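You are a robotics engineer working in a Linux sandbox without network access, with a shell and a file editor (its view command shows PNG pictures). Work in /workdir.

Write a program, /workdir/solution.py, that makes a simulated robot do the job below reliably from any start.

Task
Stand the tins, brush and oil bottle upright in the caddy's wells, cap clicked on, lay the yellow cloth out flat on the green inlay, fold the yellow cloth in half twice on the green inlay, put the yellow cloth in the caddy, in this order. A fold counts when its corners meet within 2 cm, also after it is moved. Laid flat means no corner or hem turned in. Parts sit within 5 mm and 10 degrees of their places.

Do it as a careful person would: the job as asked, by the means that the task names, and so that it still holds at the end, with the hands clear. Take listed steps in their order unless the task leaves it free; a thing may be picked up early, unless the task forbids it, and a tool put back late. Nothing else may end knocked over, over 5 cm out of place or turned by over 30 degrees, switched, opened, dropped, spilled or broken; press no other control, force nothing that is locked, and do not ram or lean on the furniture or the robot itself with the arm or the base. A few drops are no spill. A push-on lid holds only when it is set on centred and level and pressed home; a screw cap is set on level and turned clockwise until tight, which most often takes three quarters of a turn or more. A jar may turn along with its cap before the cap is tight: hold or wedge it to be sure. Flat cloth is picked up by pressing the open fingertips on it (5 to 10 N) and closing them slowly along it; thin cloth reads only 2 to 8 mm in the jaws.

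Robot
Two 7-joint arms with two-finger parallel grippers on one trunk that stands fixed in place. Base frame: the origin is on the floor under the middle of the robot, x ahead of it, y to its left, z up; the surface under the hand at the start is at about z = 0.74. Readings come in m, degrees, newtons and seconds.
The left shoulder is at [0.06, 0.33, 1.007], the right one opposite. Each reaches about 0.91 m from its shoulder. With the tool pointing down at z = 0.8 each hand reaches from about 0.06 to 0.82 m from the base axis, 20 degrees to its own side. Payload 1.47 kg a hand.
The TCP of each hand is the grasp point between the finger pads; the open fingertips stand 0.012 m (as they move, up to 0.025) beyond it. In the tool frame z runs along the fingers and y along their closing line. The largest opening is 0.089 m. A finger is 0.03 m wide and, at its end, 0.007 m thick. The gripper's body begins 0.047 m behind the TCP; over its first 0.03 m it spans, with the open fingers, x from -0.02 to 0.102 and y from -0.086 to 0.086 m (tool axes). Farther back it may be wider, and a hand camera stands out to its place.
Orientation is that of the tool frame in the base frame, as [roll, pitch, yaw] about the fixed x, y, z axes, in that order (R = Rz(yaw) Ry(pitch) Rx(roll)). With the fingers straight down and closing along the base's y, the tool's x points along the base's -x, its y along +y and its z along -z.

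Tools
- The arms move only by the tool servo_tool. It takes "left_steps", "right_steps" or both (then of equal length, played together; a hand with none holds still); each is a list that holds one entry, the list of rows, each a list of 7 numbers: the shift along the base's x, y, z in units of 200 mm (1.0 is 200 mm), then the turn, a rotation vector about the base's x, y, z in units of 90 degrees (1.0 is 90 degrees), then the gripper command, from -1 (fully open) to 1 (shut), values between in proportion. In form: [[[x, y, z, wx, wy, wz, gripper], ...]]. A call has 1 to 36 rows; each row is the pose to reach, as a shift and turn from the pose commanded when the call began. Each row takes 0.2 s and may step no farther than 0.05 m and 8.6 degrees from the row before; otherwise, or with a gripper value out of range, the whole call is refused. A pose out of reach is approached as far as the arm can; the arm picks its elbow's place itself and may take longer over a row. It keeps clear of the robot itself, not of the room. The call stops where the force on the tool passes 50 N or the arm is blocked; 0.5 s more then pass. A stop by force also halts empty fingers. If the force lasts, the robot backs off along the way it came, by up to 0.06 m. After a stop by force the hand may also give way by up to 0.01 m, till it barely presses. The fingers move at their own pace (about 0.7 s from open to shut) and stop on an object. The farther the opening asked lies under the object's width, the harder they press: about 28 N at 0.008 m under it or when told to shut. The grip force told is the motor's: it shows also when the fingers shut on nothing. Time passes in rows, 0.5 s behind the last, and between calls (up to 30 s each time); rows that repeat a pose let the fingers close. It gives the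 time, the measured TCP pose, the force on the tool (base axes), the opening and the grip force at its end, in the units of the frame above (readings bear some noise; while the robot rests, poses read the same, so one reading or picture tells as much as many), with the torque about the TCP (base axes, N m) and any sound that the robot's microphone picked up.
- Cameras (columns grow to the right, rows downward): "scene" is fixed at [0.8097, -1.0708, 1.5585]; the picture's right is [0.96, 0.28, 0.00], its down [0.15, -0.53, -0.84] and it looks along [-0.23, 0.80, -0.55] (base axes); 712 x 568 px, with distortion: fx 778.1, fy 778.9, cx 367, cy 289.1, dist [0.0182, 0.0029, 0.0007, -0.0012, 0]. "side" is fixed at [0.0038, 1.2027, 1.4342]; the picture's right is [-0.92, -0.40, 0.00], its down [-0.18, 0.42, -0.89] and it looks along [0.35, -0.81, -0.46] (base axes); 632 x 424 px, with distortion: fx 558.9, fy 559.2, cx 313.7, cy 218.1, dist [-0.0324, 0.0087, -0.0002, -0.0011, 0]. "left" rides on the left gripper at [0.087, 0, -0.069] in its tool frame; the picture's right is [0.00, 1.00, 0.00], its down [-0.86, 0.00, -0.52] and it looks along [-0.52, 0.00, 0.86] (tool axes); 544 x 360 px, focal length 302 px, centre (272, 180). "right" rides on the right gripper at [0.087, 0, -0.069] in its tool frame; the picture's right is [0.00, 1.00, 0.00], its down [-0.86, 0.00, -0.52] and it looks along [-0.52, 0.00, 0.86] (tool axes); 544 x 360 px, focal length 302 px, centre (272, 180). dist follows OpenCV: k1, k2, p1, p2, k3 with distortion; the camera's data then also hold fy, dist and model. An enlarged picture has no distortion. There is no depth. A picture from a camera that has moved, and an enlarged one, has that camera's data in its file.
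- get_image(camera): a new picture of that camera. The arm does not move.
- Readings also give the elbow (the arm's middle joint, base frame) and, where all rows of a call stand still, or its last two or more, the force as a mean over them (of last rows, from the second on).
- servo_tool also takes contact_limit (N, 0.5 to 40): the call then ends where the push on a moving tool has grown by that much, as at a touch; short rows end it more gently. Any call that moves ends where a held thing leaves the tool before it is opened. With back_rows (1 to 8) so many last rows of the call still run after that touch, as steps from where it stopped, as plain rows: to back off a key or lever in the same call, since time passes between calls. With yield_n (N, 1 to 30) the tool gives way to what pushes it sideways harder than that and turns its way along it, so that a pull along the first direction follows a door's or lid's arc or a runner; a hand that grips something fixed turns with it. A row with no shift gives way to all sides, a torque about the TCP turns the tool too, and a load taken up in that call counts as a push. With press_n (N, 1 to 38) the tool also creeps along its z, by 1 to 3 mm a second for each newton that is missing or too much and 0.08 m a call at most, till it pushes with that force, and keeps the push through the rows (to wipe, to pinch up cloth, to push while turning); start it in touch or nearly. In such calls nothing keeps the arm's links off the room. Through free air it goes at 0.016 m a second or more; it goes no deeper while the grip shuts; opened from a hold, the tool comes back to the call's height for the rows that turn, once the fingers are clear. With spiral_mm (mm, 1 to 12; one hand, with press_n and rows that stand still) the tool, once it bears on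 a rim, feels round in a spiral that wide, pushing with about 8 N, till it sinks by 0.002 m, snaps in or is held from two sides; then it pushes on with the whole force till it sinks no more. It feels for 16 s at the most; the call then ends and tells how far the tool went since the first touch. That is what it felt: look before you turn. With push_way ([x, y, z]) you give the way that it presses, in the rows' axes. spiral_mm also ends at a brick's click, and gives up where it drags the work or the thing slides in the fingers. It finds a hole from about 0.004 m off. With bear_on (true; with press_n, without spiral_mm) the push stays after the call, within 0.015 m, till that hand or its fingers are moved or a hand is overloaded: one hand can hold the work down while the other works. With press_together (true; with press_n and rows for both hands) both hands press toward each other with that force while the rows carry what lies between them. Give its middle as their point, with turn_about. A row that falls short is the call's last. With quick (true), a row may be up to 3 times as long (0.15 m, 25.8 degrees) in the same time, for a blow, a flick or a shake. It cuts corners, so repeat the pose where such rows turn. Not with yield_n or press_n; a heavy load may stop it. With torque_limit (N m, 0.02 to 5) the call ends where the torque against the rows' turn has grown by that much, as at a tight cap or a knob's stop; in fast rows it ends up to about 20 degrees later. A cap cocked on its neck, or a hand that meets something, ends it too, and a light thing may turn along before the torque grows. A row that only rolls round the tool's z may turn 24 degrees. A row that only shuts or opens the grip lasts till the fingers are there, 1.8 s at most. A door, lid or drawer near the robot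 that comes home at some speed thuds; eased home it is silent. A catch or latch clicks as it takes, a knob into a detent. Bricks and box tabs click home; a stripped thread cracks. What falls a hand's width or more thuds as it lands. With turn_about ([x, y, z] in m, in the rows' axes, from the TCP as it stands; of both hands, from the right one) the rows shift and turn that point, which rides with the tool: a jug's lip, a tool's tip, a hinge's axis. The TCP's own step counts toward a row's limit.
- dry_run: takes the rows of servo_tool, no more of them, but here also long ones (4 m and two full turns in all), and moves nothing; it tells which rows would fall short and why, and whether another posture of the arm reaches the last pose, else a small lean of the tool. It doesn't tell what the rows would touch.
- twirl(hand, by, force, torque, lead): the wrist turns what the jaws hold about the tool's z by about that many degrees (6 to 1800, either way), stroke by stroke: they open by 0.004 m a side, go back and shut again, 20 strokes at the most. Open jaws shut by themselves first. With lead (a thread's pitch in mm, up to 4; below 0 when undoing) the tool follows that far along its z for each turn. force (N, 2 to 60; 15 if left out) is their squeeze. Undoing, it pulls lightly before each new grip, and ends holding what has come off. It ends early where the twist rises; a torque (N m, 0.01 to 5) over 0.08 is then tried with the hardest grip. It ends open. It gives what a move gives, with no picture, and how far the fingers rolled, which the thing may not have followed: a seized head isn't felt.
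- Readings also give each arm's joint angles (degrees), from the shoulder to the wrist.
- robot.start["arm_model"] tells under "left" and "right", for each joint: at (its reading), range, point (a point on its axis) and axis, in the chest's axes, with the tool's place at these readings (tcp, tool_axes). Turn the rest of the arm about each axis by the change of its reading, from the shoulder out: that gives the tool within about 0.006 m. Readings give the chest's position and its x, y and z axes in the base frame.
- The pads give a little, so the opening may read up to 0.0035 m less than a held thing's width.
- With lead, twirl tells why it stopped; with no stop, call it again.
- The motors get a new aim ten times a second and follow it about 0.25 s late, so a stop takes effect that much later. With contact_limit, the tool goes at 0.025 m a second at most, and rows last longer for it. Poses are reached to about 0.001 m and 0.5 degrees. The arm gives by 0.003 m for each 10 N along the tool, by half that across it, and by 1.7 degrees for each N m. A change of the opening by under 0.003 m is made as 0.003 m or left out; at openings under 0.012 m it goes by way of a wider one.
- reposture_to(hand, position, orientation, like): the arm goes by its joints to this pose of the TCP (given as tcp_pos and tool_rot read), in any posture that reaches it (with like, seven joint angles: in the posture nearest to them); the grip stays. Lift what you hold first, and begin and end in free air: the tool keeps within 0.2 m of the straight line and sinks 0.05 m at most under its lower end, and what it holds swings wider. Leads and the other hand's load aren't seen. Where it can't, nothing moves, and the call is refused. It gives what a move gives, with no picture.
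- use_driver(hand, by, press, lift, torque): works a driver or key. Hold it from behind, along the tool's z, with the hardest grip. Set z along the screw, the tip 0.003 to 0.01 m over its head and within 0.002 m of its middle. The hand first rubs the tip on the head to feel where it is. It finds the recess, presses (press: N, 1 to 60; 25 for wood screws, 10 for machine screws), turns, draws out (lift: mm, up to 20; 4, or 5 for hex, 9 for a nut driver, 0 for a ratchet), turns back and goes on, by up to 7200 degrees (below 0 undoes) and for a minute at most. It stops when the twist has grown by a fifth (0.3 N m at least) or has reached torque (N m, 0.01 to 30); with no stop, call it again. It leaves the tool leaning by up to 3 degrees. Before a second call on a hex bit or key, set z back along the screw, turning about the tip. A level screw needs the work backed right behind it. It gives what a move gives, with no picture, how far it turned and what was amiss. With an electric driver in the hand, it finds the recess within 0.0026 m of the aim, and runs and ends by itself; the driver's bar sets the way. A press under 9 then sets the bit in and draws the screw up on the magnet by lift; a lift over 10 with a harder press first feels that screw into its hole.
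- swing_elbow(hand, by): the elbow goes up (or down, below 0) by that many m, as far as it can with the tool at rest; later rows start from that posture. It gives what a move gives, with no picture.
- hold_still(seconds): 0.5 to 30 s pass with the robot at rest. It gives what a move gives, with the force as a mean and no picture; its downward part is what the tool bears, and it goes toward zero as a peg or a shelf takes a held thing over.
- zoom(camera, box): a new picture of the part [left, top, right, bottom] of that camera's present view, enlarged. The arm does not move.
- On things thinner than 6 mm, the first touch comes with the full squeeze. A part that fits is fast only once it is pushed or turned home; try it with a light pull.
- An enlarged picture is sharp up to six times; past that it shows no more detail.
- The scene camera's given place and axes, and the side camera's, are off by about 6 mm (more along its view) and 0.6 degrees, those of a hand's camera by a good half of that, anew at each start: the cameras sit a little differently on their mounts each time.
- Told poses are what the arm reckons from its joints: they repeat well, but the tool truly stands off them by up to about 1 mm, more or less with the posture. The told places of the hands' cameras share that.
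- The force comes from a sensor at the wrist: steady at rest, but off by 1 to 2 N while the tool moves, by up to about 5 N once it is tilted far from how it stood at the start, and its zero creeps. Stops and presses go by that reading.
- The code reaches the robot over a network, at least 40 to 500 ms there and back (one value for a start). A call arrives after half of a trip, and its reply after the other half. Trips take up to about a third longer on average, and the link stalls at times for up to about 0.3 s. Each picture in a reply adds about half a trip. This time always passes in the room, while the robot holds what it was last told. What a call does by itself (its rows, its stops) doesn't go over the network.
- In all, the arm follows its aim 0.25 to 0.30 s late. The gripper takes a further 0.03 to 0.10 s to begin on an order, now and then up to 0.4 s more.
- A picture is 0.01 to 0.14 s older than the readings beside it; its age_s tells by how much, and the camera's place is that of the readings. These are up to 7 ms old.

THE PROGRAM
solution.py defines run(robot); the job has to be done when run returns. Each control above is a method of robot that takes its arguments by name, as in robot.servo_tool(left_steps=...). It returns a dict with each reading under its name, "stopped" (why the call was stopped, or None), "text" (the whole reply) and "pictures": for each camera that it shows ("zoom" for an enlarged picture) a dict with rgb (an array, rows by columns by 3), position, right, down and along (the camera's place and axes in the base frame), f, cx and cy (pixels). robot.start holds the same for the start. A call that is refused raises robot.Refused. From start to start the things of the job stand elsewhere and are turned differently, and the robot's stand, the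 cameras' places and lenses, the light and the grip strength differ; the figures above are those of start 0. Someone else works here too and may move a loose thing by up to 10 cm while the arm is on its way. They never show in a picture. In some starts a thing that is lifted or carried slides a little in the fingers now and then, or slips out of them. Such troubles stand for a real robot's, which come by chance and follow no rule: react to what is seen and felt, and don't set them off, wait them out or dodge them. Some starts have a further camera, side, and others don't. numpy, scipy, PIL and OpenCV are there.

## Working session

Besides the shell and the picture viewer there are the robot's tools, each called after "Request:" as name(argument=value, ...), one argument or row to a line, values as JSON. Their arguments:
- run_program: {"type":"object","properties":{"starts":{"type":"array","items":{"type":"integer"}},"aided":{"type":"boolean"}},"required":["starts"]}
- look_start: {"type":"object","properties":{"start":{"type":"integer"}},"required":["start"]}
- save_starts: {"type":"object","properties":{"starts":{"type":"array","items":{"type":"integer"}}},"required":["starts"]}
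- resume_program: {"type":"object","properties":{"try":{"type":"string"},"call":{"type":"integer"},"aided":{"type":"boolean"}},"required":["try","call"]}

Start 0 reads:
time_s: 0.0
left_tcp_pos: [0.3877, 0.0541, 1.0623]
left_tool_rot: [179.9, -0.1, -179.9]
left_wrist_force: [0.0, 0.0, 0.0]
left_ft_torque: [0.0, 0.0, 0.0]
left_width: 0.0887
left_finger_force: 0.1
left_joint angles: [32.8, -9.9, 6.6, 111.9, 1.1, 78.1, -140.8]
left_elbow: [0.0571, 0.3239, 1.305]
right_tcp_pos: [0.475, -0.2513, 1.0042]
right_tool_rot: [179.9, 0.0, 179.9]
right_wrist_force: [0.0, 0.0, 0.0]
right_ft_torque: [0.0, 0.0, 0.0]
right_width: 0.0887
right_finger_force: 0.2
right_joint angles: [100.5, -47.3, -67.4, 118.6, -42.8, 85.5, -133.8]
right_elbow: [0.1451, -0.519, 1.2209]
chest position: [-0.0, -0.0, 1.007]
chest axes: [[1.0, 0.0004, 0.0], [-0.0004, 1.0, 0.0], [0.0, 0.0, 1.0]]
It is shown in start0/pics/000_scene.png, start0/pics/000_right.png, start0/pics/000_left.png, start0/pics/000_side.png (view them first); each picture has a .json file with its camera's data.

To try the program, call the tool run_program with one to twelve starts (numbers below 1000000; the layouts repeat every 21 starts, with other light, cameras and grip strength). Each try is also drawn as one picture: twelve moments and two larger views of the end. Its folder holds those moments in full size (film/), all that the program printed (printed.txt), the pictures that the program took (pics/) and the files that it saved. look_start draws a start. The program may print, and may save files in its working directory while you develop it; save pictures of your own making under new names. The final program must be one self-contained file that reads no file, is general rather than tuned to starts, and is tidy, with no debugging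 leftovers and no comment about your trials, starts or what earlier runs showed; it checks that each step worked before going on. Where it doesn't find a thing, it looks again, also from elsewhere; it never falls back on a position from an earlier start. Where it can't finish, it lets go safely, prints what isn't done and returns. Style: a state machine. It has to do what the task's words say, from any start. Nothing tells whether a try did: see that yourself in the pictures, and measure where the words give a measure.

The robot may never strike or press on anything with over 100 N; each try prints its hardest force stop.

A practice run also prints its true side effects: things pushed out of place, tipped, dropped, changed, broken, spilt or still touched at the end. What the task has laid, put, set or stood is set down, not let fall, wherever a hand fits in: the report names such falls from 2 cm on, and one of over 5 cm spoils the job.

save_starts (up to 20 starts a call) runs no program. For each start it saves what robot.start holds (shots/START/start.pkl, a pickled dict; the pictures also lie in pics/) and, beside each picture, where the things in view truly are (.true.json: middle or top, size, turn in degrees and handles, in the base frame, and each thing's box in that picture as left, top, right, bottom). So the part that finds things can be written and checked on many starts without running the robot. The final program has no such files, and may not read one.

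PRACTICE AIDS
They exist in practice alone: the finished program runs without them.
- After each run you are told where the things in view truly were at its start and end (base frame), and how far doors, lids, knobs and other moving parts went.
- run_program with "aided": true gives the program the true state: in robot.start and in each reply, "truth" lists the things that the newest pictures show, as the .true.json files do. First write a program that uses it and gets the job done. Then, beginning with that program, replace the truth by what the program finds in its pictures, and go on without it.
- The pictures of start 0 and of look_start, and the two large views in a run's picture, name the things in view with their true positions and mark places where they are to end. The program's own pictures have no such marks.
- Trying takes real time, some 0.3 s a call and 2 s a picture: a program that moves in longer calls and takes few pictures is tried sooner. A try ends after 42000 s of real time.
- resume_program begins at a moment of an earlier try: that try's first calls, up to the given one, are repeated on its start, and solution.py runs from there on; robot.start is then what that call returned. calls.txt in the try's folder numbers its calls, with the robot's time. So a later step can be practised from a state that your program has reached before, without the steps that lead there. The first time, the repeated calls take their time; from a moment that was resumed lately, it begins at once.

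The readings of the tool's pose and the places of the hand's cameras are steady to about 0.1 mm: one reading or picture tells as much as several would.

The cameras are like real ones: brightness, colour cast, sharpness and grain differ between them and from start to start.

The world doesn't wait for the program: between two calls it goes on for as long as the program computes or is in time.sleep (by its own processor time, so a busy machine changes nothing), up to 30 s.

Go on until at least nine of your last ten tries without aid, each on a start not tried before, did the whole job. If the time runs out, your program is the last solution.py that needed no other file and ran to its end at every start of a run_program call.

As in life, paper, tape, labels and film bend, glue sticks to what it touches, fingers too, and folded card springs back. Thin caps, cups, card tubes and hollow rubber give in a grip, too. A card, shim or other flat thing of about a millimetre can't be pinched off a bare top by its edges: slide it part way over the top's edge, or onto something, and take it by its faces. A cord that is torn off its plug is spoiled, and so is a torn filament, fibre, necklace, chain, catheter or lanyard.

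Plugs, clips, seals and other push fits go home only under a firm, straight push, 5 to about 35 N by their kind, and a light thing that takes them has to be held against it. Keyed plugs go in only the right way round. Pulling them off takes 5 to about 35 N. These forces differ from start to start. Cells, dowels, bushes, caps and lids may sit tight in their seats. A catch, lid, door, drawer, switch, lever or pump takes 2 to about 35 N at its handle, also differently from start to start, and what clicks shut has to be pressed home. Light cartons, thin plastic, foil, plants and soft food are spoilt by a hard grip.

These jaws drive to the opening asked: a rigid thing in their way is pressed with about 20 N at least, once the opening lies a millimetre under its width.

```bash
cd /workdir; ls -laR . | head -60; nproc; free -g; python3 -c "import numpy, scipy, cv2, PIL; print(numpy.__version__, scipy.__version__, cv2.__version__, PIL.__version__)"; python3 --version
```

```text
.:
total 16
drwxr-xr-x  4 agent agent 4096 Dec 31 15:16 .
drwxr-xr-x 22 root  root  4096 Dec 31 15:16 ..
drwxr-xr-x  2 agent agent 4096 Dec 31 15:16 pics
drwxr-xr-x  3 agent agent 4096 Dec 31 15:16 start0

./pics:
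total 8
drwxr-xr-x 2 agent agent 4096 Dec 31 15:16 .
drwxr-xr-x 4 agent agent 4096 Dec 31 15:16 ..

./start0:
total 12
drwxr-xr-x 3 agent agent 4096 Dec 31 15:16 .
drwxr-xr-x 4 agent agent 4096 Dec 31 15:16 ..
drwxr-xr-x 2 agent agent 4096 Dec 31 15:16 pics

./start0/pics:
total 1612
drwxr-xr-x 2 agent agent   4096 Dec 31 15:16 .
drwxr-xr-x 3 agent agent   4096 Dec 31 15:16 ..
-rw-r--r-- 1 agent agent    194 Jan  1  1970 000_left.json
-rw-r--r-- 1 agent agent 326715 Jan  1  1970 000_left.png
-rw-r--r-- 1 agent agent    195 Jan  1  1970 000_right.json
-rw-r--r-- 1 agent agent 331987 Jan  1  1970 000_right.png
-rw-r--r-- 1 agent agent    275 Jan  1  1970 000_scene.json
-rw-r--r-- 1 agent agent 581788 Jan  1  1970 000_scene.png
-rw-r--r-- 1 agent agent    278 Jan  1  1970 000_side.json
-rw-r--r-- 1 agent agent 372753 Jan  1  1970 000_side.png
2
               total        used        free      shared  buff/cache   available
Mem:               3           0           3           0           0           3
Swap:              0           0           0
2.3.5 1.16.1 4.12.0 12.3.0
Python 3.13.15
```

View /workdir/start0/pics/000_scene.png

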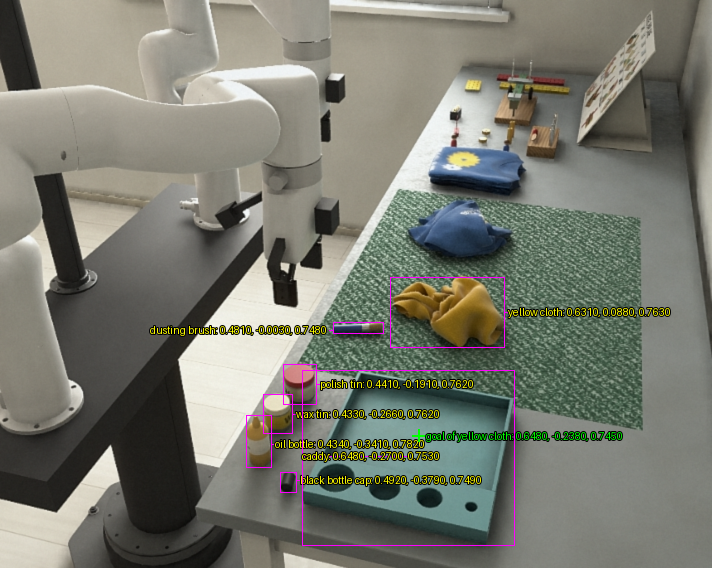

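View /workdir/start0/pics/000_right.png

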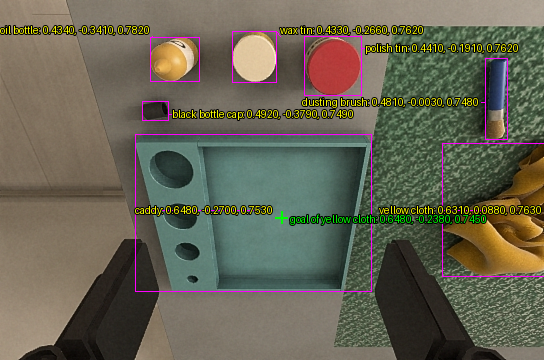

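View /workdir/start0/pics/000_left.png

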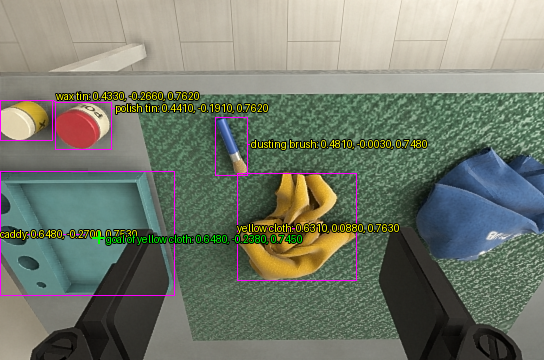

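View /workdir/start0/pics/000_side.png

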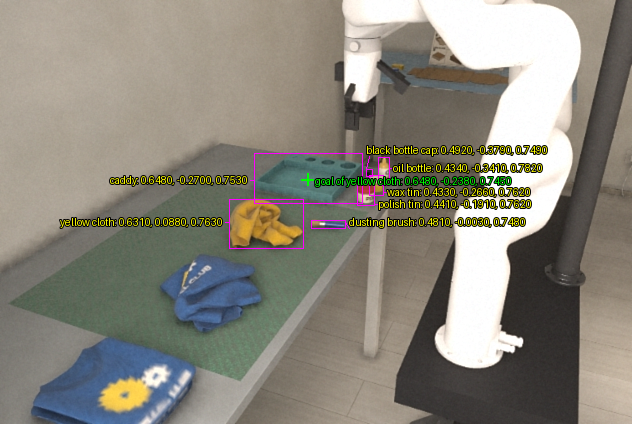

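Request:
save_starts(
  starts=[0,1,2,3,4,5,6,7,8,9,10,11,12,13,14,15,16,17,18,19],
)

```text
shots/0: start.pkl, pics/000_scene.true.json, pics/000_right.true.json, pics/000_left.true.json, pics/000_side.true.json
shots/1: start.pkl, pics/000_scene.true.json, pics/000_right.true.json, pics/000_left.true.json, pics/000_side.true.json
shots/2: start.pkl, pics/000_scene.true.json, pics/000_right.true.json, pics/000_left.true.json, pics/000_side.true.json
shots/3: start.pkl, pics/000_scene.true.json, pics/000_right.true.json, pics/000_left.true.json, pics/000_side.true.json
shots/4: start.pkl, pics/000_scene.true.json, pics/000_right.true.json, pics/000_left.true.json, pics/000_side.true.json
shots/5: start.pkl, pics/000_scene.true.json, pics/000_right.true.json, pics/000_left.true.json, pics/000_side.true.json
shots/6: start.pkl, pics/000_scene.true.json, pics/000_right.true.json, pics/000_left.true.json, pics/000_side.true.json
shots/7: start.pkl, pics/000_scene.true.json, pics/000_right.true.json, pics/000_left.true.json, pics/000_side.true.json
shots/8: start.pkl, pics/000_scene.true.json, pics/000_right.true.json, pics/000_left.true.json, pics/000_side.true.json
shots/9: start.pkl, pics/000_scene.true.json, pics/000_right.true.json, pics/000_left.true.json, pics/000_side.true.json
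shots/10: start.pkl, pics/000_scene.true.json, pics/000_right.true.json, pics/000_left.true.json, pics/000_side.true.json
shots/11: start.pkl, pics/000_scene.true.json, pics/000_right.true.json, pics/000_left.true.json, pics/000_side.true.json
shots/12: start.pkl, pics/000_scene.true.json, pics/000_right.true.json, pics/000_left.true.json, pics/000_side.true.json
shots/13: start.pkl, pics/000_scene.true.json, pics/000_right.true.json, pics/000_left.true.json, pics/000_side.true.json
shots/14: start.pkl, pics/000_scene.true.json, pics/000_right.true.json, pics/000_left.true.json, pics/000_side.true.json
shots/15: start.pkl, pics/000_scene.true.json, pics/000_right.true.json, pics/000_left.true.json, pics/000_side.true.json
shots/16: start.pkl, pics/000_scene.true.json, pics/000_right.true.json, pics/000_left.true.json, pics/000_side.true.json
shots/17: start.pkl, pics/000_scene.true.json, pics/000_right.true.json, pics/000_left.true.json, pics/000_side.true.json
shots/18: start.pkl, pics/000_scene.true.json, pics/000_right.true.json, pics/000_left.true.json, pics/000_side.true.json
shots/19: start.pkl, pics/000_scene.true.json, pics/000_right.true.json, pics/000_left.true.json, pics/000_side.true.json
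```

```bash
cd /workdir; cat start0/pics/*.json; echo; ls -R shots | head -40
```

```text
{"position": [0.3011, 0.0538, 1.1306], "right": [-0.0017, 1.0, 0.0013], "down": [0.8565, 0.0009, 0.5162], "along": [0.5162, 0.002, -0.8565], "f": 301.8, "cx": 272.0, "cy": 180.0, "age_s": 0.031}{"position": [0.3882, -0.2507, 1.0741], "right": [0.0008, 1.0, 0.0006], "down": [0.8558, -0.001, 0.5175], "along": [0.5175, 0.0001, -0.8558], "f": 301.8, "cx": 272.0, "cy": 180.0, "age_s": 0.041}{"position": [0.8097, -1.0708, 1.5585], "right": [0.9607, 0.2775, 0.0], "down": [0.1522, -0.5269, -0.8362], "along": [-0.232, 0.8034, -0.5484], "f": 778.1, "cx": 367.0, "cy": 289.1, "fy": 778.9, "dist": [0.0182, 0.0029, 0.0007, -0.0012, 0], "model": "radial", "age_s": 0.045}{"position": [0.0038, 1.2027, 1.4342], "right": [-0.918, -0.3966, 0.0], "down": [-0.1832, 0.4242, -0.8869], "along": [0.3517, -0.8141, -0.4621], "f": 558.9, "cx": 313.7, "cy": 218.1, "fy": 559.2, "dist": [-0.0324, 0.0087, -0.0002, -0.0011, 0], "model": "radial", "age_s": 0.044}
shots:
0
1
10
11
12
13
14
15
16
17
18
19
2
3
4
5
6
7
8
9

shots/0:
pics
start.pkl

shots/0/pics:
000_left.json
000_left.png
000_left.true.json
000_right.json
000_right.png
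000_right.true.json
000_scene.json
000_scene.png
000_scene.true.json
000_side.json
000_side.png
000_side.true.json
```

Request:
save_starts(
  starts=[20,21,22,23,24,25,26,27,28,29,30,31,32,33,34,35,36,37,38,39],
)

```text
shots/20: start.pkl, pics/000_scene.true.json, pics/000_right.true.json, pics/000_left.true.json, pics/000_side.true.json
shots/21: start.pkl, pics/000_scene.true.json, pics/000_right.true.json, pics/000_left.true.json, pics/000_side.true.json
shots/22: start.pkl, pics/000_scene.true.json, pics/000_right.true.json, pics/000_left.true.json, pics/000_side.true.json
shots/23: start.pkl, pics/000_scene.true.json, pics/000_right.true.json, pics/000_left.true.json, pics/000_side.true.json
shots/24: start.pkl, pics/000_scene.true.json, pics/000_right.true.json, pics/000_left.true.json, pics/000_side.true.json
shots/25: start.pkl, pics/000_scene.true.json, pics/000_right.true.json, pics/000_left.true.json, pics/000_side.true.json
shots/26: start.pkl, pics/000_scene.true.json, pics/000_right.true.json, pics/000_left.true.json, pics/000_side.true.json
shots/27: start.pkl, pics/000_scene.true.json, pics/000_right.true.json, pics/000_left.true.json, pics/000_side.true.json
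shots/28: start.pkl, pics/000_scene.true.json, pics/000_right.true.json, pics/000_left.true.json, pics/000_side.true.json
shots/29: start.pkl, pics/000_scene.true.json, pics/000_right.true.json, pics/000_left.true.json, pics/000_side.true.json
shots/30: start.pkl, pics/000_scene.true.json, pics/000_right.true.json, pics/000_left.true.json, pics/000_side.true.json
shots/31: start.pkl, pics/000_scene.true.json, pics/000_right.true.json, pics/000_left.true.json, pics/000_side.true.json
shots/32: start.pkl, pics/000_scene.true.json, pics/000_right.true.json, pics/000_left.true.json, pics/000_side.true.json
shots/33: start.pkl, pics/000_scene.true.json, pics/000_right.true.json, pics/000_left.true.json, pics/000_side.true.json
shots/34: start.pkl, pics/000_scene.true.json, pics/000_right.true.json, pics/000_left.true.json, pics/000_side.true.json
shots/35: start.pkl, pics/000_scene.true.json, pics/000_right.true.json, pics/000_left.true.json, pics/000_side.true.json
shots/36: start.pkl, pics/000_scene.true.json, pics/000_right.true.json, pics/000_left.true.json, pics/000_side.true.json
shots/37: start.pkl, pics/000_scene.true.json, pics/000_right.true.json, pics/000_left.true.json, pics/000_side.true.json
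shots/38: start.pkl, pics/000_scene.true.json, pics/000_right.true.json, pics/000_left.true.json, pics/000_side.true.json
shots/39: start.pkl, pics/000_scene.true.json, pics/000_right.true.json, pics/000_left.true.json, pics/000_side.true.json
```

```bash
cd /workdir; cat shots/0/pics/000_scene.true.json; echo; python3 -c "
import pickle
d=pickle.load(open('shots/0/start.pkl','rb'))
for k,v in d.items():
    if k=='pictures':
        for c,p in v.items(): print(c,{a:(b.shape if hasattr(b,'shape') and a=='rgb' else b) for a,b in p.items()})
    else: print(k,repr(v))
"
```

```text
{"time_s": 0.0, "things": [{"name": "polish tin", "centre": [0.441, -0.191, 0.762], "size": [0.047, 0.047, 0.044], "yaw": -89.0, "tilt": 0, "foot_top_z": [0.74, 0.784], "box": [283, 364, 316, 404]}, {"name": "wax tin", "centre": [0.433, -0.266, 0.762], "size": [0.039, 0.039, 0.045], "yaw": 114.0, "tilt": 0, "foot_top_z": [0.74, 0.785], "box": [263, 394, 292, 433]}, {"name": "oil bottle", "centre": [0.434, -0.341, 0.782], "size": [0.03, 0.03, 0.084], "yaw": -84.0, "tilt": 0, "foot_top_z": [0.74, 0.824], "box": [246, 415, 271, 467]}, {"name": "dusting brush", "centre": [0.481, -0.003, 0.748], "size": [0.018, 0.018, 0.088], "yaw": 17.0, "tilt": 88, "foot_top_z": [0.738, 0.759], "box": [333, 322, 383, 333]}, {"name": "black bottle cap", "centre": [0.492, -0.379, 0.749], "size": [0.018, 0.018, 0.022], "yaw": 100.0, "tilt": 90, "foot_top_z": [0.74, 0.758], "box": [280, 472, 296, 492]}, {"name": "yellow cloth", "centre": [0.631, 0.088, 0.763], "corners": [[0.528, 0.125, 0.748], [0.665, -0.007, 0.746], [0.723, 0.036, 0.741], [0.65, 0.197, 0.749]], "top_z": 0.809, "own_corners": [[0.568, 0.133, 0.741], [0.521, 0.071, 0.753], [0.729, 0.063, 0.744], [0.645, 0.188, 0.741]], "lies_open": 0.21, "box": [390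, 277, 504, 347]}, {"name": "green inlay", "top": [0.688, 0.227, 0.74], "size": [0.71, 0.56], "yaw": -90.0}, {"name": "caddy", "top": [0.648, -0.238, 0.745], "size": [0.19, 0.24], "yaw": -90.0}, {"name": "caddy", "centre": [0.648, -0.27, 0.753], "size": [0.265, 0.25, 0.026], "yaw": -90.0, "tilt": 0, "foot_top_z": [0.74, 0.766], "box": [302, 370, 514, 545]}]}
stopped None
text 'time_s: 0.0\nleft_tcp_pos: [0.3877, 0.0541, 1.0623]\nleft_tool_rot: [179.9, -0.1, -179.9]\nleft_wrist_force: [0.0, 0.0, 0.0]\nleft_ft_torque: [0.0, 0.0, 0.0]\nleft_width: 0.0887\nleft_finger_force: 0.1\nleft_joint angles: [32.8, -9.9, 6.6, 111.9, 1.1, 78.1, -140.8]\nleft_elbow: [0.0571, 0.3239, 1.305]\nright_tcp_pos: [0.475, -0.2513, 1.0042]\nright_tool_rot: [179.9, 0.0, 179.9]\nright_wrist_force: [0.0, 0.0, 0.0]\nright_ft_torque: [0.0, 0.0, 0.0]\nright_width: 0.0887\nright_finger_force: 0.2\nright_joint angles: [100.5, -47.3, -67.4, 118.6, -42.8, 85.5, -133.8]\nright_elbow: [0.1451, -0.519, 1.2209]\nchest position: [-0.0, -0.0, 1.007]\nchest axes: [[1.0, 0.0004, 0.0], [-0.0004, 1.0, 0.0], [0.0, 0.0, 1.0]]'
time_s 0.0
left_tcp_pos [0.3877, 0.0541, 1.0623]
left_tool_rot [179.9, -0.1, -179.9]
left_wrist_force [0.0, 0.0, 0.0]
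left_ft_torque [0.0, 0.0, 0.0]
left_width 0.0887
left_finger_force 0.1
left_joint angles [32.8, -9.9, 6.6, 111.9, 1.1, 78.1, -140.8]
left_elbow [0.0571, 0.3239, 1.305]
right_tcp_pos [0.475, -0.2513, 1.0042]
right_tool_rot [179.9, 0.0, 179.9]
right_wrist_force [0.0, 0.0, 0.0]
right_ft_torque [0.0, 0.0, 0.0]
right_width 0.0887
right_finger_force 0.2
right_joint angles [100.5, -47.3, -67.4, 118.6, -42.8, 85.5, -133.8]
right_elbow [0.1451, -0.519, 1.2209]
chest position [-0.0, -0.0, 1.007]
chest axes [[1.0, 0.0004, 0.0], [-0.0004, 1.0, 0.0], [0.0, 0.0, 1.0]]
scene {'position': array([ 0.8097, -1.0708,  1.5585]), 'right': array([0.9607, 0.2775, 0.    ]), 'down': array([ 0.1522, -0.5269, -0.8362]), 'along': array([-0.232 ,  0.8034, -0.5484]), 'f': 778.1, 'cx': 367.0, 'cy': 289.1, 'fy': 778.9, 'dist': array([ 0.0182,  0.0029,  0.0007, -0.0012,  0.    ]), 'model': 'radial', 'age_s': 0.045, 'rgb': (568, 712, 3)}
right {'position': array([ 0.3882, -0.2507,  1.0741]), 'right': array([8.e-04, 1.e+00, 6.e-04]), 'down': array([ 0.8558, -0.001 ,  0.5175]), 'along': array([ 5.175e-01,  1.000e-04, -8.558e-01]), 'f': 301.8, 'cx': 272.0, 'cy': 180.0, 'age_s': 0.041, 'rgb': (360, 544, 3)}
left {'position': array([0.3011, 0.0538, 1.1306]), 'right': array([-0.0017,  1.    ,  0.0013]), 'down': array([0.8565, 0.0009, 0.5162]), 'along': array([ 0.5162,  0.002 , -0.8565]), 'f': 301.8, 'cx': 272.0, 'cy': 180.0, 'age_s': 0.031, 'rgb': (360, 544, 3)}
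side {'position': array([0.0038, 1.2027, 1.4342]), 'right': array([-0.918 , -0.3966,  0.    ]), 'down': array([-0.1832,  0.4242, -0.8869]), 'along': array([ 0.3517, -0.8141, -0.4621]), 'f': 558.9, 'cx': 313.7, 'cy': 218.1, 'fy': 559.2, 'dist': array([-0.0324,  0.0087, -0.0002, -0.0011,  0.    ]), 'model': 'radial', 'age_s': 0.044, 'rgb': (424, 632, 3)}
arm_model {'left': {'at': [32.85, -9.93, 6.62, 111.89, 1.14, 78.09, -140.84], 'range': [[-175.0, 175.0], [-116.0, 118.0], [-175.0, 175.0], [-3.0, 181.0], [-175.0, 175.0], [-95.0, 178.0], [-175.0, 175.0]], 'point': [[0.06, 0.33, 0.0], [0.06, 0.33, 0.0], [0.0175, 0.3574, 0.2886], [0.0574, 0.3245, 0.2976], [0.3288, 0.1017, 0.302], [0.3288, 0.1017, 0.302], [0.3877, 0.0539, 0.2049]], 'axis': [[0.0, 0.0, -1.0], [0.5424, 0.8401, 0.0], [0.1449, -0.0935, -0.985], [0.6341, 0.773, 0.0199], [-0.7588, 0.6171, 0.2083], [0.6311, 0.7757, 0.0004], [0.0013, -0.0016, 1.0]], 'slides': [False, False, False, False, False, False, False], 'tcp': [0.3875, 0.0541, 0.0551], 'tool_axes': [[-1.0, -0.0005, 0.0013], [-0.0005, 1.0, 0.0016], [-0.0013, 0.0016, -1.0]]}, 'right': {'at': [100.5, -47.26, -67.42, 118.6, -42.82, 85.51, -133.78], 'range': [[-175.0, 175.0], [-116.0, 118.0], [-175.0, 175.0], [-3.0, 181.0], [-175.0, 175.0], [-95.0, 178.0], [-175.0, 175.0]], 'point': [[0.06, -0.33, 0.0], [0.06, -0.33, 0.0], [0.0992, -0.5416, 0.1989], [0.1444, -0.5193, 0.2137], [0.4222, -0.3066, 0.2438], [0.4222, -0.3066, 0.2438], [0.4749, -0.2517, 0.1469]], 'axis': [[0.0, 0.0, 1.0], [-0.9833, -0.1822, 0.0], [0.1338, -0.7221, 0.6787], [-0.4918, 0.5462, 0.6781], [0.6913, 0.7184, -0.0773], [-0.7206, 0.6934, 0.0006], [0.0003, 0.0012, -1.0]], 'slides': [False, False, False, False, False, False, False], 'tcp': [0.475, -0.2516, -0.0029], 'tool_axes': [[-1.0, 0.0021, -0.0003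], [0.0021, 1.0, 0.0012], [0.0003, 0.0012, -1.0]]}}
```

```bash
cd /workdir; mkdir -p dev; cat > dev/sheet.py <<'E'
import cv2,sys,numpy as np
def sheet(files,cols,out,scale=1.0,labels=None):
    ims=[]
    for i,f in enumerate(files):
        im=cv2.imread(f) if isinstance(f,str) else f
        if im is None: im=np.zeros((100,100,3),np.uint8)
        im=cv2.resize(im,None,fx=scale,fy=scale,interpolation=cv2.INTER_AREA if scale<1 else cv2.INTER_CUBIC)
        if labels: cv2.putText(im,str(labels[i]),(4,16),0,0.55,(0,0,255),2)
        ims.append(im)
    h=max(i.shape[0] for i in ims);w=max(i.shape[1] for i in ims)
    rows=(len(ims)+cols-1)//cols
    S=np.zeros((rows*h,cols*w,3),np.uint8)
    for i,im in enumerate(ims):
        S[i//cols*h:i//cols*h+im.shape[0],i%cols*w:i%cols*w+im.shape[1]]=im
    cv2.imwrite(out,S)
E
python3 -c "
import sys; sys.path.insert(0,'dev')
from sheet import *
sheet([f'shots/{i}/pics/000_scene.png' for i in range(12)],4,'dev/a.png',0.65,list(range(12)))
sheet([f'shots/{i}/pics/000_scene.png' for i in range(12,24)],4,'dev/b.png',0.65,list(range(12,24)))
import json
for i in range(22):
    T={}
    for c in ['scene','left','right','side']:
        try:
            for t in json.load(open(f'shots/{i}/pics/000_{c}.true.json'))['things']: T[t['name']+('T' if 'top' in t else '')]=t
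        except FileNotFoundError: pass
    print(i)
    for k,t in T.items():
        print('   ',k,t.get('centre',t.get('top')),t.get('size'),t.get('yaw'),t.get('tilt'),t.get('lies_open'))
" | head -130
```

```text
0
    polish tin [0.441, -0.191, 0.762] [0.047, 0.047, 0.044] -89.0 0 None
    wax tin [0.433, -0.266, 0.762] [0.039, 0.039, 0.045] 114.0 0 None
    oil bottle [0.434, -0.341, 0.782] [0.03, 0.03, 0.084] -84.0 0 None
    dusting brush [0.481, -0.003, 0.748] [0.018, 0.018, 0.088] 17.0 88 None
    black bottle cap [0.492, -0.379, 0.749] [0.018, 0.018, 0.022] 100.0 90 None
    yellow cloth [0.631, 0.088, 0.763] None None None 0.21
    green inlayT [0.688, 0.227, 0.74] [0.71, 0.56] -90.0 None None
    caddyT [0.648, -0.238, 0.745] [0.19, 0.24] -90.0 None None
    caddy [0.648, -0.27, 0.753] [0.265, 0.25, 0.026] -90.0 0 None
1
    polish tin [0.452, -0.123, 0.762] [0.047, 0.047, 0.044] -169.0 0 None
    wax tin [0.474, -0.237, 0.762] [0.039, 0.039, 0.045] -139.0 0 None
    oil bottle [0.457, -0.323, 0.782] [0.03, 0.03, 0.084] -27.0 0 None
    dusting brush [0.471, 0.048, 0.748] [0.018, 0.018, 0.088] 33.0 88 None
    black bottle cap [0.405, -0.233, 0.749] [0.018, 0.018, 0.022] 4.0 90 None
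    yellow cloth [0.657, 0.104, 0.759] None None None 0.24
    green inlayT [0.688, 0.327, 0.74] [0.71, 0.56] -90.0 None None
    caddyT [0.648, -0.138, 0.745] [0.19, 0.24] -90.0 None None
    blue t-shirt [0.594, 0.482, 0.762] None None None 0.22
    caddy [0.648, -0.17, 0.753] [0.265, 0.25, 0.026] -90.0 0 None
2
    polish tin [0.512, -0.211, 0.762] [0.047, 0.047, 0.044] -117.0 0 None
    wax tin [0.519, -0.338, 0.762] [0.039, 0.039, 0.045] 34.0 0 None
    oil bottle [0.472, -0.4, 0.782] [0.03, 0.03, 0.084] -4.0 0 None
    dusting brush [0.526, -0.093, 0.748] [0.018, 0.018, 0.088] -3.0 88 None
    black bottle cap [0.539, -0.406, 0.749] [0.018, 0.018, 0.022] -21.0 90 None
    yellow cloth [0.761, 0.034, 0.759] None None None 0.21
    green inlayT [0.738, 0.227, 0.74] [0.71, 0.56] -90.0 None None
    caddyT [0.698, -0.238, 0.745] [0.19, 0.24] -90.0 None None
    caddy [0.698, -0.27, 0.753] [0.265, 0.25, 0.026] -90.0 0 None
    blue t-shirt [0.645, 0.382, 0.762] None None None 0.22
3
    polish tin [0.477, -0.29, 0.762] [0.047, 0.047, 0.044] -89.0 0 None
    wax tin [0.443, -0.466, 0.762] [0.039, 0.039, 0.045] 124.0 0 None
    oil bottle [0.481, -0.375, 0.782] [0.03, 0.03, 0.084] -159.0 0 None
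    dusting brush [0.534, -0.073, 0.748] [0.018, 0.018, 0.088] 31.0 88 None
    black bottle cap [0.414, -0.381, 0.749] [0.018, 0.018, 0.022] 166.0 90 None
    yellow cloth [0.641, 0.004, 0.762] None None None 0.22
    green inlayT [0.688, 0.177, 0.74] [0.71, 0.56] -90.0 None None
    caddyT [0.648, -0.288, 0.745] [0.19, 0.24] -90.0 None None
    caddy [0.648, -0.32, 0.753] [0.265, 0.25, 0.026] -90.0 0 None
4
    polish tin [0.455, -0.124, 0.762] [0.047, 0.047, 0.044] -156.0 0 None
    wax tin [0.447, -0.205, 0.762] [0.039, 0.039, 0.045] 150.0 0 None
    oil bottle [0.472, -0.319, 0.782] [0.03, 0.03, 0.084] -13.0 0 None
    dusting brush [0.471, 0.047, 0.748] [0.018, 0.018, 0.088] -21.0 88 None
    black bottle cap [0.472, -0.363, 0.749] [0.018, 0.018, 0.022] 174.0 90 None
    yellow cloth [0.668, 0.17, 0.758] None None None 0.27
    green inlayT [0.688, 0.277, 0.74] [0.71, 0.56] -90.0 None None
    caddyT [0.648, -0.188, 0.745] [0.19, 0.24] -90.0 None None
    caddy [0.648, -0.22, 0.753] [0.265, 0.25, 0.026] -90.0 0 None
    blue t-shirt [0.595, 0.432, 0.762] None None None 0.22
5
    polish tin [0.492, -0.244, 0.762] [0.047, 0.047, 0.044] -87.0 0 None
    wax tin [0.459, -0.33, 0.762] [0.039, 0.039, 0.045] -12.0 0 None
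    oil bottle [0.525, -0.349, 0.782] [0.03, 0.03, 0.084] 143.0 0 None
    dusting brush [0.5, -0.144, 0.748] [0.018, 0.018, 0.088] 35.0 88 None
    black bottle cap [0.504, -0.458, 0.749] [0.018, 0.018, 0.022] 160.0 90 None
    yellow cloth [0.699, 0.022, 0.756] None None None 0.23
    green inlayT [0.738, 0.177, 0.74] [0.71, 0.56] -90.0 None None
    caddyT [0.698, -0.288, 0.745] [0.19, 0.24] -90.0 None None
    caddy [0.698, -0.32, 0.753] [0.265, 0.25, 0.026] -90.0 0 None
6
    polish tin [0.454, -0.289, 0.762] [0.047, 0.047, 0.044] -121.0 0 None
    wax tin [0.469, -0.441, 0.762] [0.039, 0.039, 0.045] 24.0 0 None
    oil bottle [0.449, -0.355, 0.782] [0.03, 0.03, 0.084] -83.0 0 None
    dusting brush [0.565, -0.086, 0.748] [0.018, 0.018, 0.088] 16.0 88 None
    black bottle cap [0.387, -0.392, 0.749] [0.018, 0.018, 0.022] -175.0 90 None
    yellow cloth [0.671, -0.044, 0.762] None None None 0.2
    green inlayT [0.688, 0.177, 0.74] [0.71, 0.56] -90.0 None None
    caddyT [0.648, -0.288, 0.745] [0.19, 0.24] -90.0 None None
    caddy [0.648, -0.32, 0.753] [0.265, 0.25, 0.026] -90.0 0 None
7
    polish tin [0.439, -0.23, 0.762] [0.047, 0.047, 0.044] -92.0 0 None
    wax tin [0.479, -0.295, 0.762] [0.039, 0.039, 0.045] -85.0 0 None
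    oil bottle [0.433, -0.451, 0.782] [0.03, 0.03, 0.084] 28.0 0 None
    dusting brush [0.497, -0.063, 0.748] [0.018, 0.018, 0.088] -4.0 88 None
    black bottle cap [0.446, -0.369, 0.749] [0.018, 0.018, 0.022] 129.0 90 None
    yellow cloth [0.687, -0.032, 0.758] None None None 0.28
    green inlayT [0.688, 0.177, 0.74] [0.71, 0.56] -90.0 None None
    caddyT [0.648, -0.288, 0.745] [0.19, 0.24] -90.0 None None
    blue t-shirt [0.595, 0.332, 0.762] None None None 0.22
    caddy [0.648, -0.32, 0.753] [0.265, 0.25, 0.026] -90.0 0 None
8
    polish tin [0.412, -0.123, 0.762] [0.047, 0.047, 0.044] -95.0 0 None
    wax tin [0.397, -0.222, 0.762] [0.039, 0.039, 0.045] -104.0 0 None
    oil bottle [0.393, -0.307, 0.782] [0.03, 0.03, 0.084] 162.0 0 None
    dusting brush [0.441, 0.049, 0.748] [0.018, 0.018, 0.088] -13.0 88 None
    black bottle cap [0.407, -0.356, 0.749] [0.018, 0.018, 0.022] -128.0 90 None
    yellow cloth [0.67, 0.08, 0.76] None None None 0.24
    green inlayT [0.638, 0.277, 0.74] [0.71, 0.56] -90.0 None None
    caddyT [0.598, -0.188, 0.745] [0.19, 0.24] -90.0 None None
    caddy [0.598, -0.22, 0.753] [0.265, 0.25, 0.026] -90.0 0 None
9
    polish tin [0.358, -0.185, 0.762] [0.047, 0.047, 0.044] -168.0 0 None
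    wax tin [0.33, -0.364, 0.762] [0.039, 0.039, 0.045] 113.0 0 None
    oil bottle [0.333, -0.301, 0.782] [0.03, 0.03, 0.084] 73.0 0 None
    dusting brush [0.463, -0.07, 0.748] [0.018, 0.018, 0.088] 13.0 88 None
    black bottle cap [0.326, -0.44, 0.749] [0.018, 0.018, 0.022] 136.0 90 None
    yellow cloth [0.486, 0.041, 0.757] None None None 0.31
    green inlayT [0.588, 0.227, 0.74] [0.71, 0.56] -90.0 None None
    caddyT [0.548, -0.238, 0.745] [0.19, 0.24] -90.0 None None
    caddy [0.548, -0.27, 0.753] [0.265, 0.25, 0.026] -90.0 0 None
10
    polish tin [0.365, -0.255, 0.762] [0.047, 0.047, 0.044] -76.0 0 None
    wax tin [0.352, -0.366, 0.762] [0.039, 0.039, 0.045] -102.0 0 None
    oil bottle [0.304, -0.251, 0.782] [0.03, 0.03, 0.084] 91.0 0 None
    dusting brush [0.396, -0.068, 0.748] [0.018, 0.018, 0.088] 34.0 88 None
    black bottle cap [0.313, -0.44, 0.749] [0.018, 0.018, 0.022] 115.0 90 None
    yellow cloth [0.548, 0.031, 0.762] None None None 0.19
    green inlayT [0.588, 0.177, 0.74] [0.71, 0.56] -90.0 None None
    caddyT [0.548, -0.288, 0.745] [0.19, 0.24] -90.0 None None
    caddy [0.548, -0.32, 0.753] [0.265, 0.25, 0.026] -90.0 0 None
    blue t-shirt [0.495, 0.332, 0.762] None None None 0.22
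11
    polish tin [0.525, -0.227, 0.762] [0.047, 0.047, 0.044] -102.0 0 None
    wax tin [0.493, -0.313, 0.762] [0.039, 0.039, 0.045] 132.0 0 None
    oil bottle [0.501, -0.389, 0.782] [0.03, 0.03, 0.084] -81.0 0 None
    dusting brush [0.632, -0.111, 0.748] [0.018, 0.018, 0.088] -24.0 88 None
    black bottle cap [0.548, -0.379, 0.749] [0.018, 0.018, 0.022] -19.0 90 None
    yellow cloth [0.71, 0.01, 0.758] None None None 0.26
    green inlayT [0.738, 0.177, 0.74] [0.71, 0.56] -90.0 None None
    caddyT [0.698, -0.288, 0.745] [0.19, 0.24] -90.0 None None
    caddy [0.698, -0.32, 0.753] [0.265, 0.25, 0.026] -90.0 0 None
12
    polish tin [0.385, -0.22, 0.762] [0.047, 0.047, 0.044] 150.0 0 None
    wax tin [0.411, -0.302, 0.762] [0.039, 0.039, 0.045] 77.0 0 None
    oil bottle [0.401, -0.422, 0.782] [0.03, 0.03, 0.084] -117.0 0 None
    dusting brush [0.476, -0.115, 0.748] [0.018, 0.018, 0.088] -3.0 88 NoneException ignored on flushing sys.stdout:
BrokenPipeError: [Errno 32] Broken pipe
```

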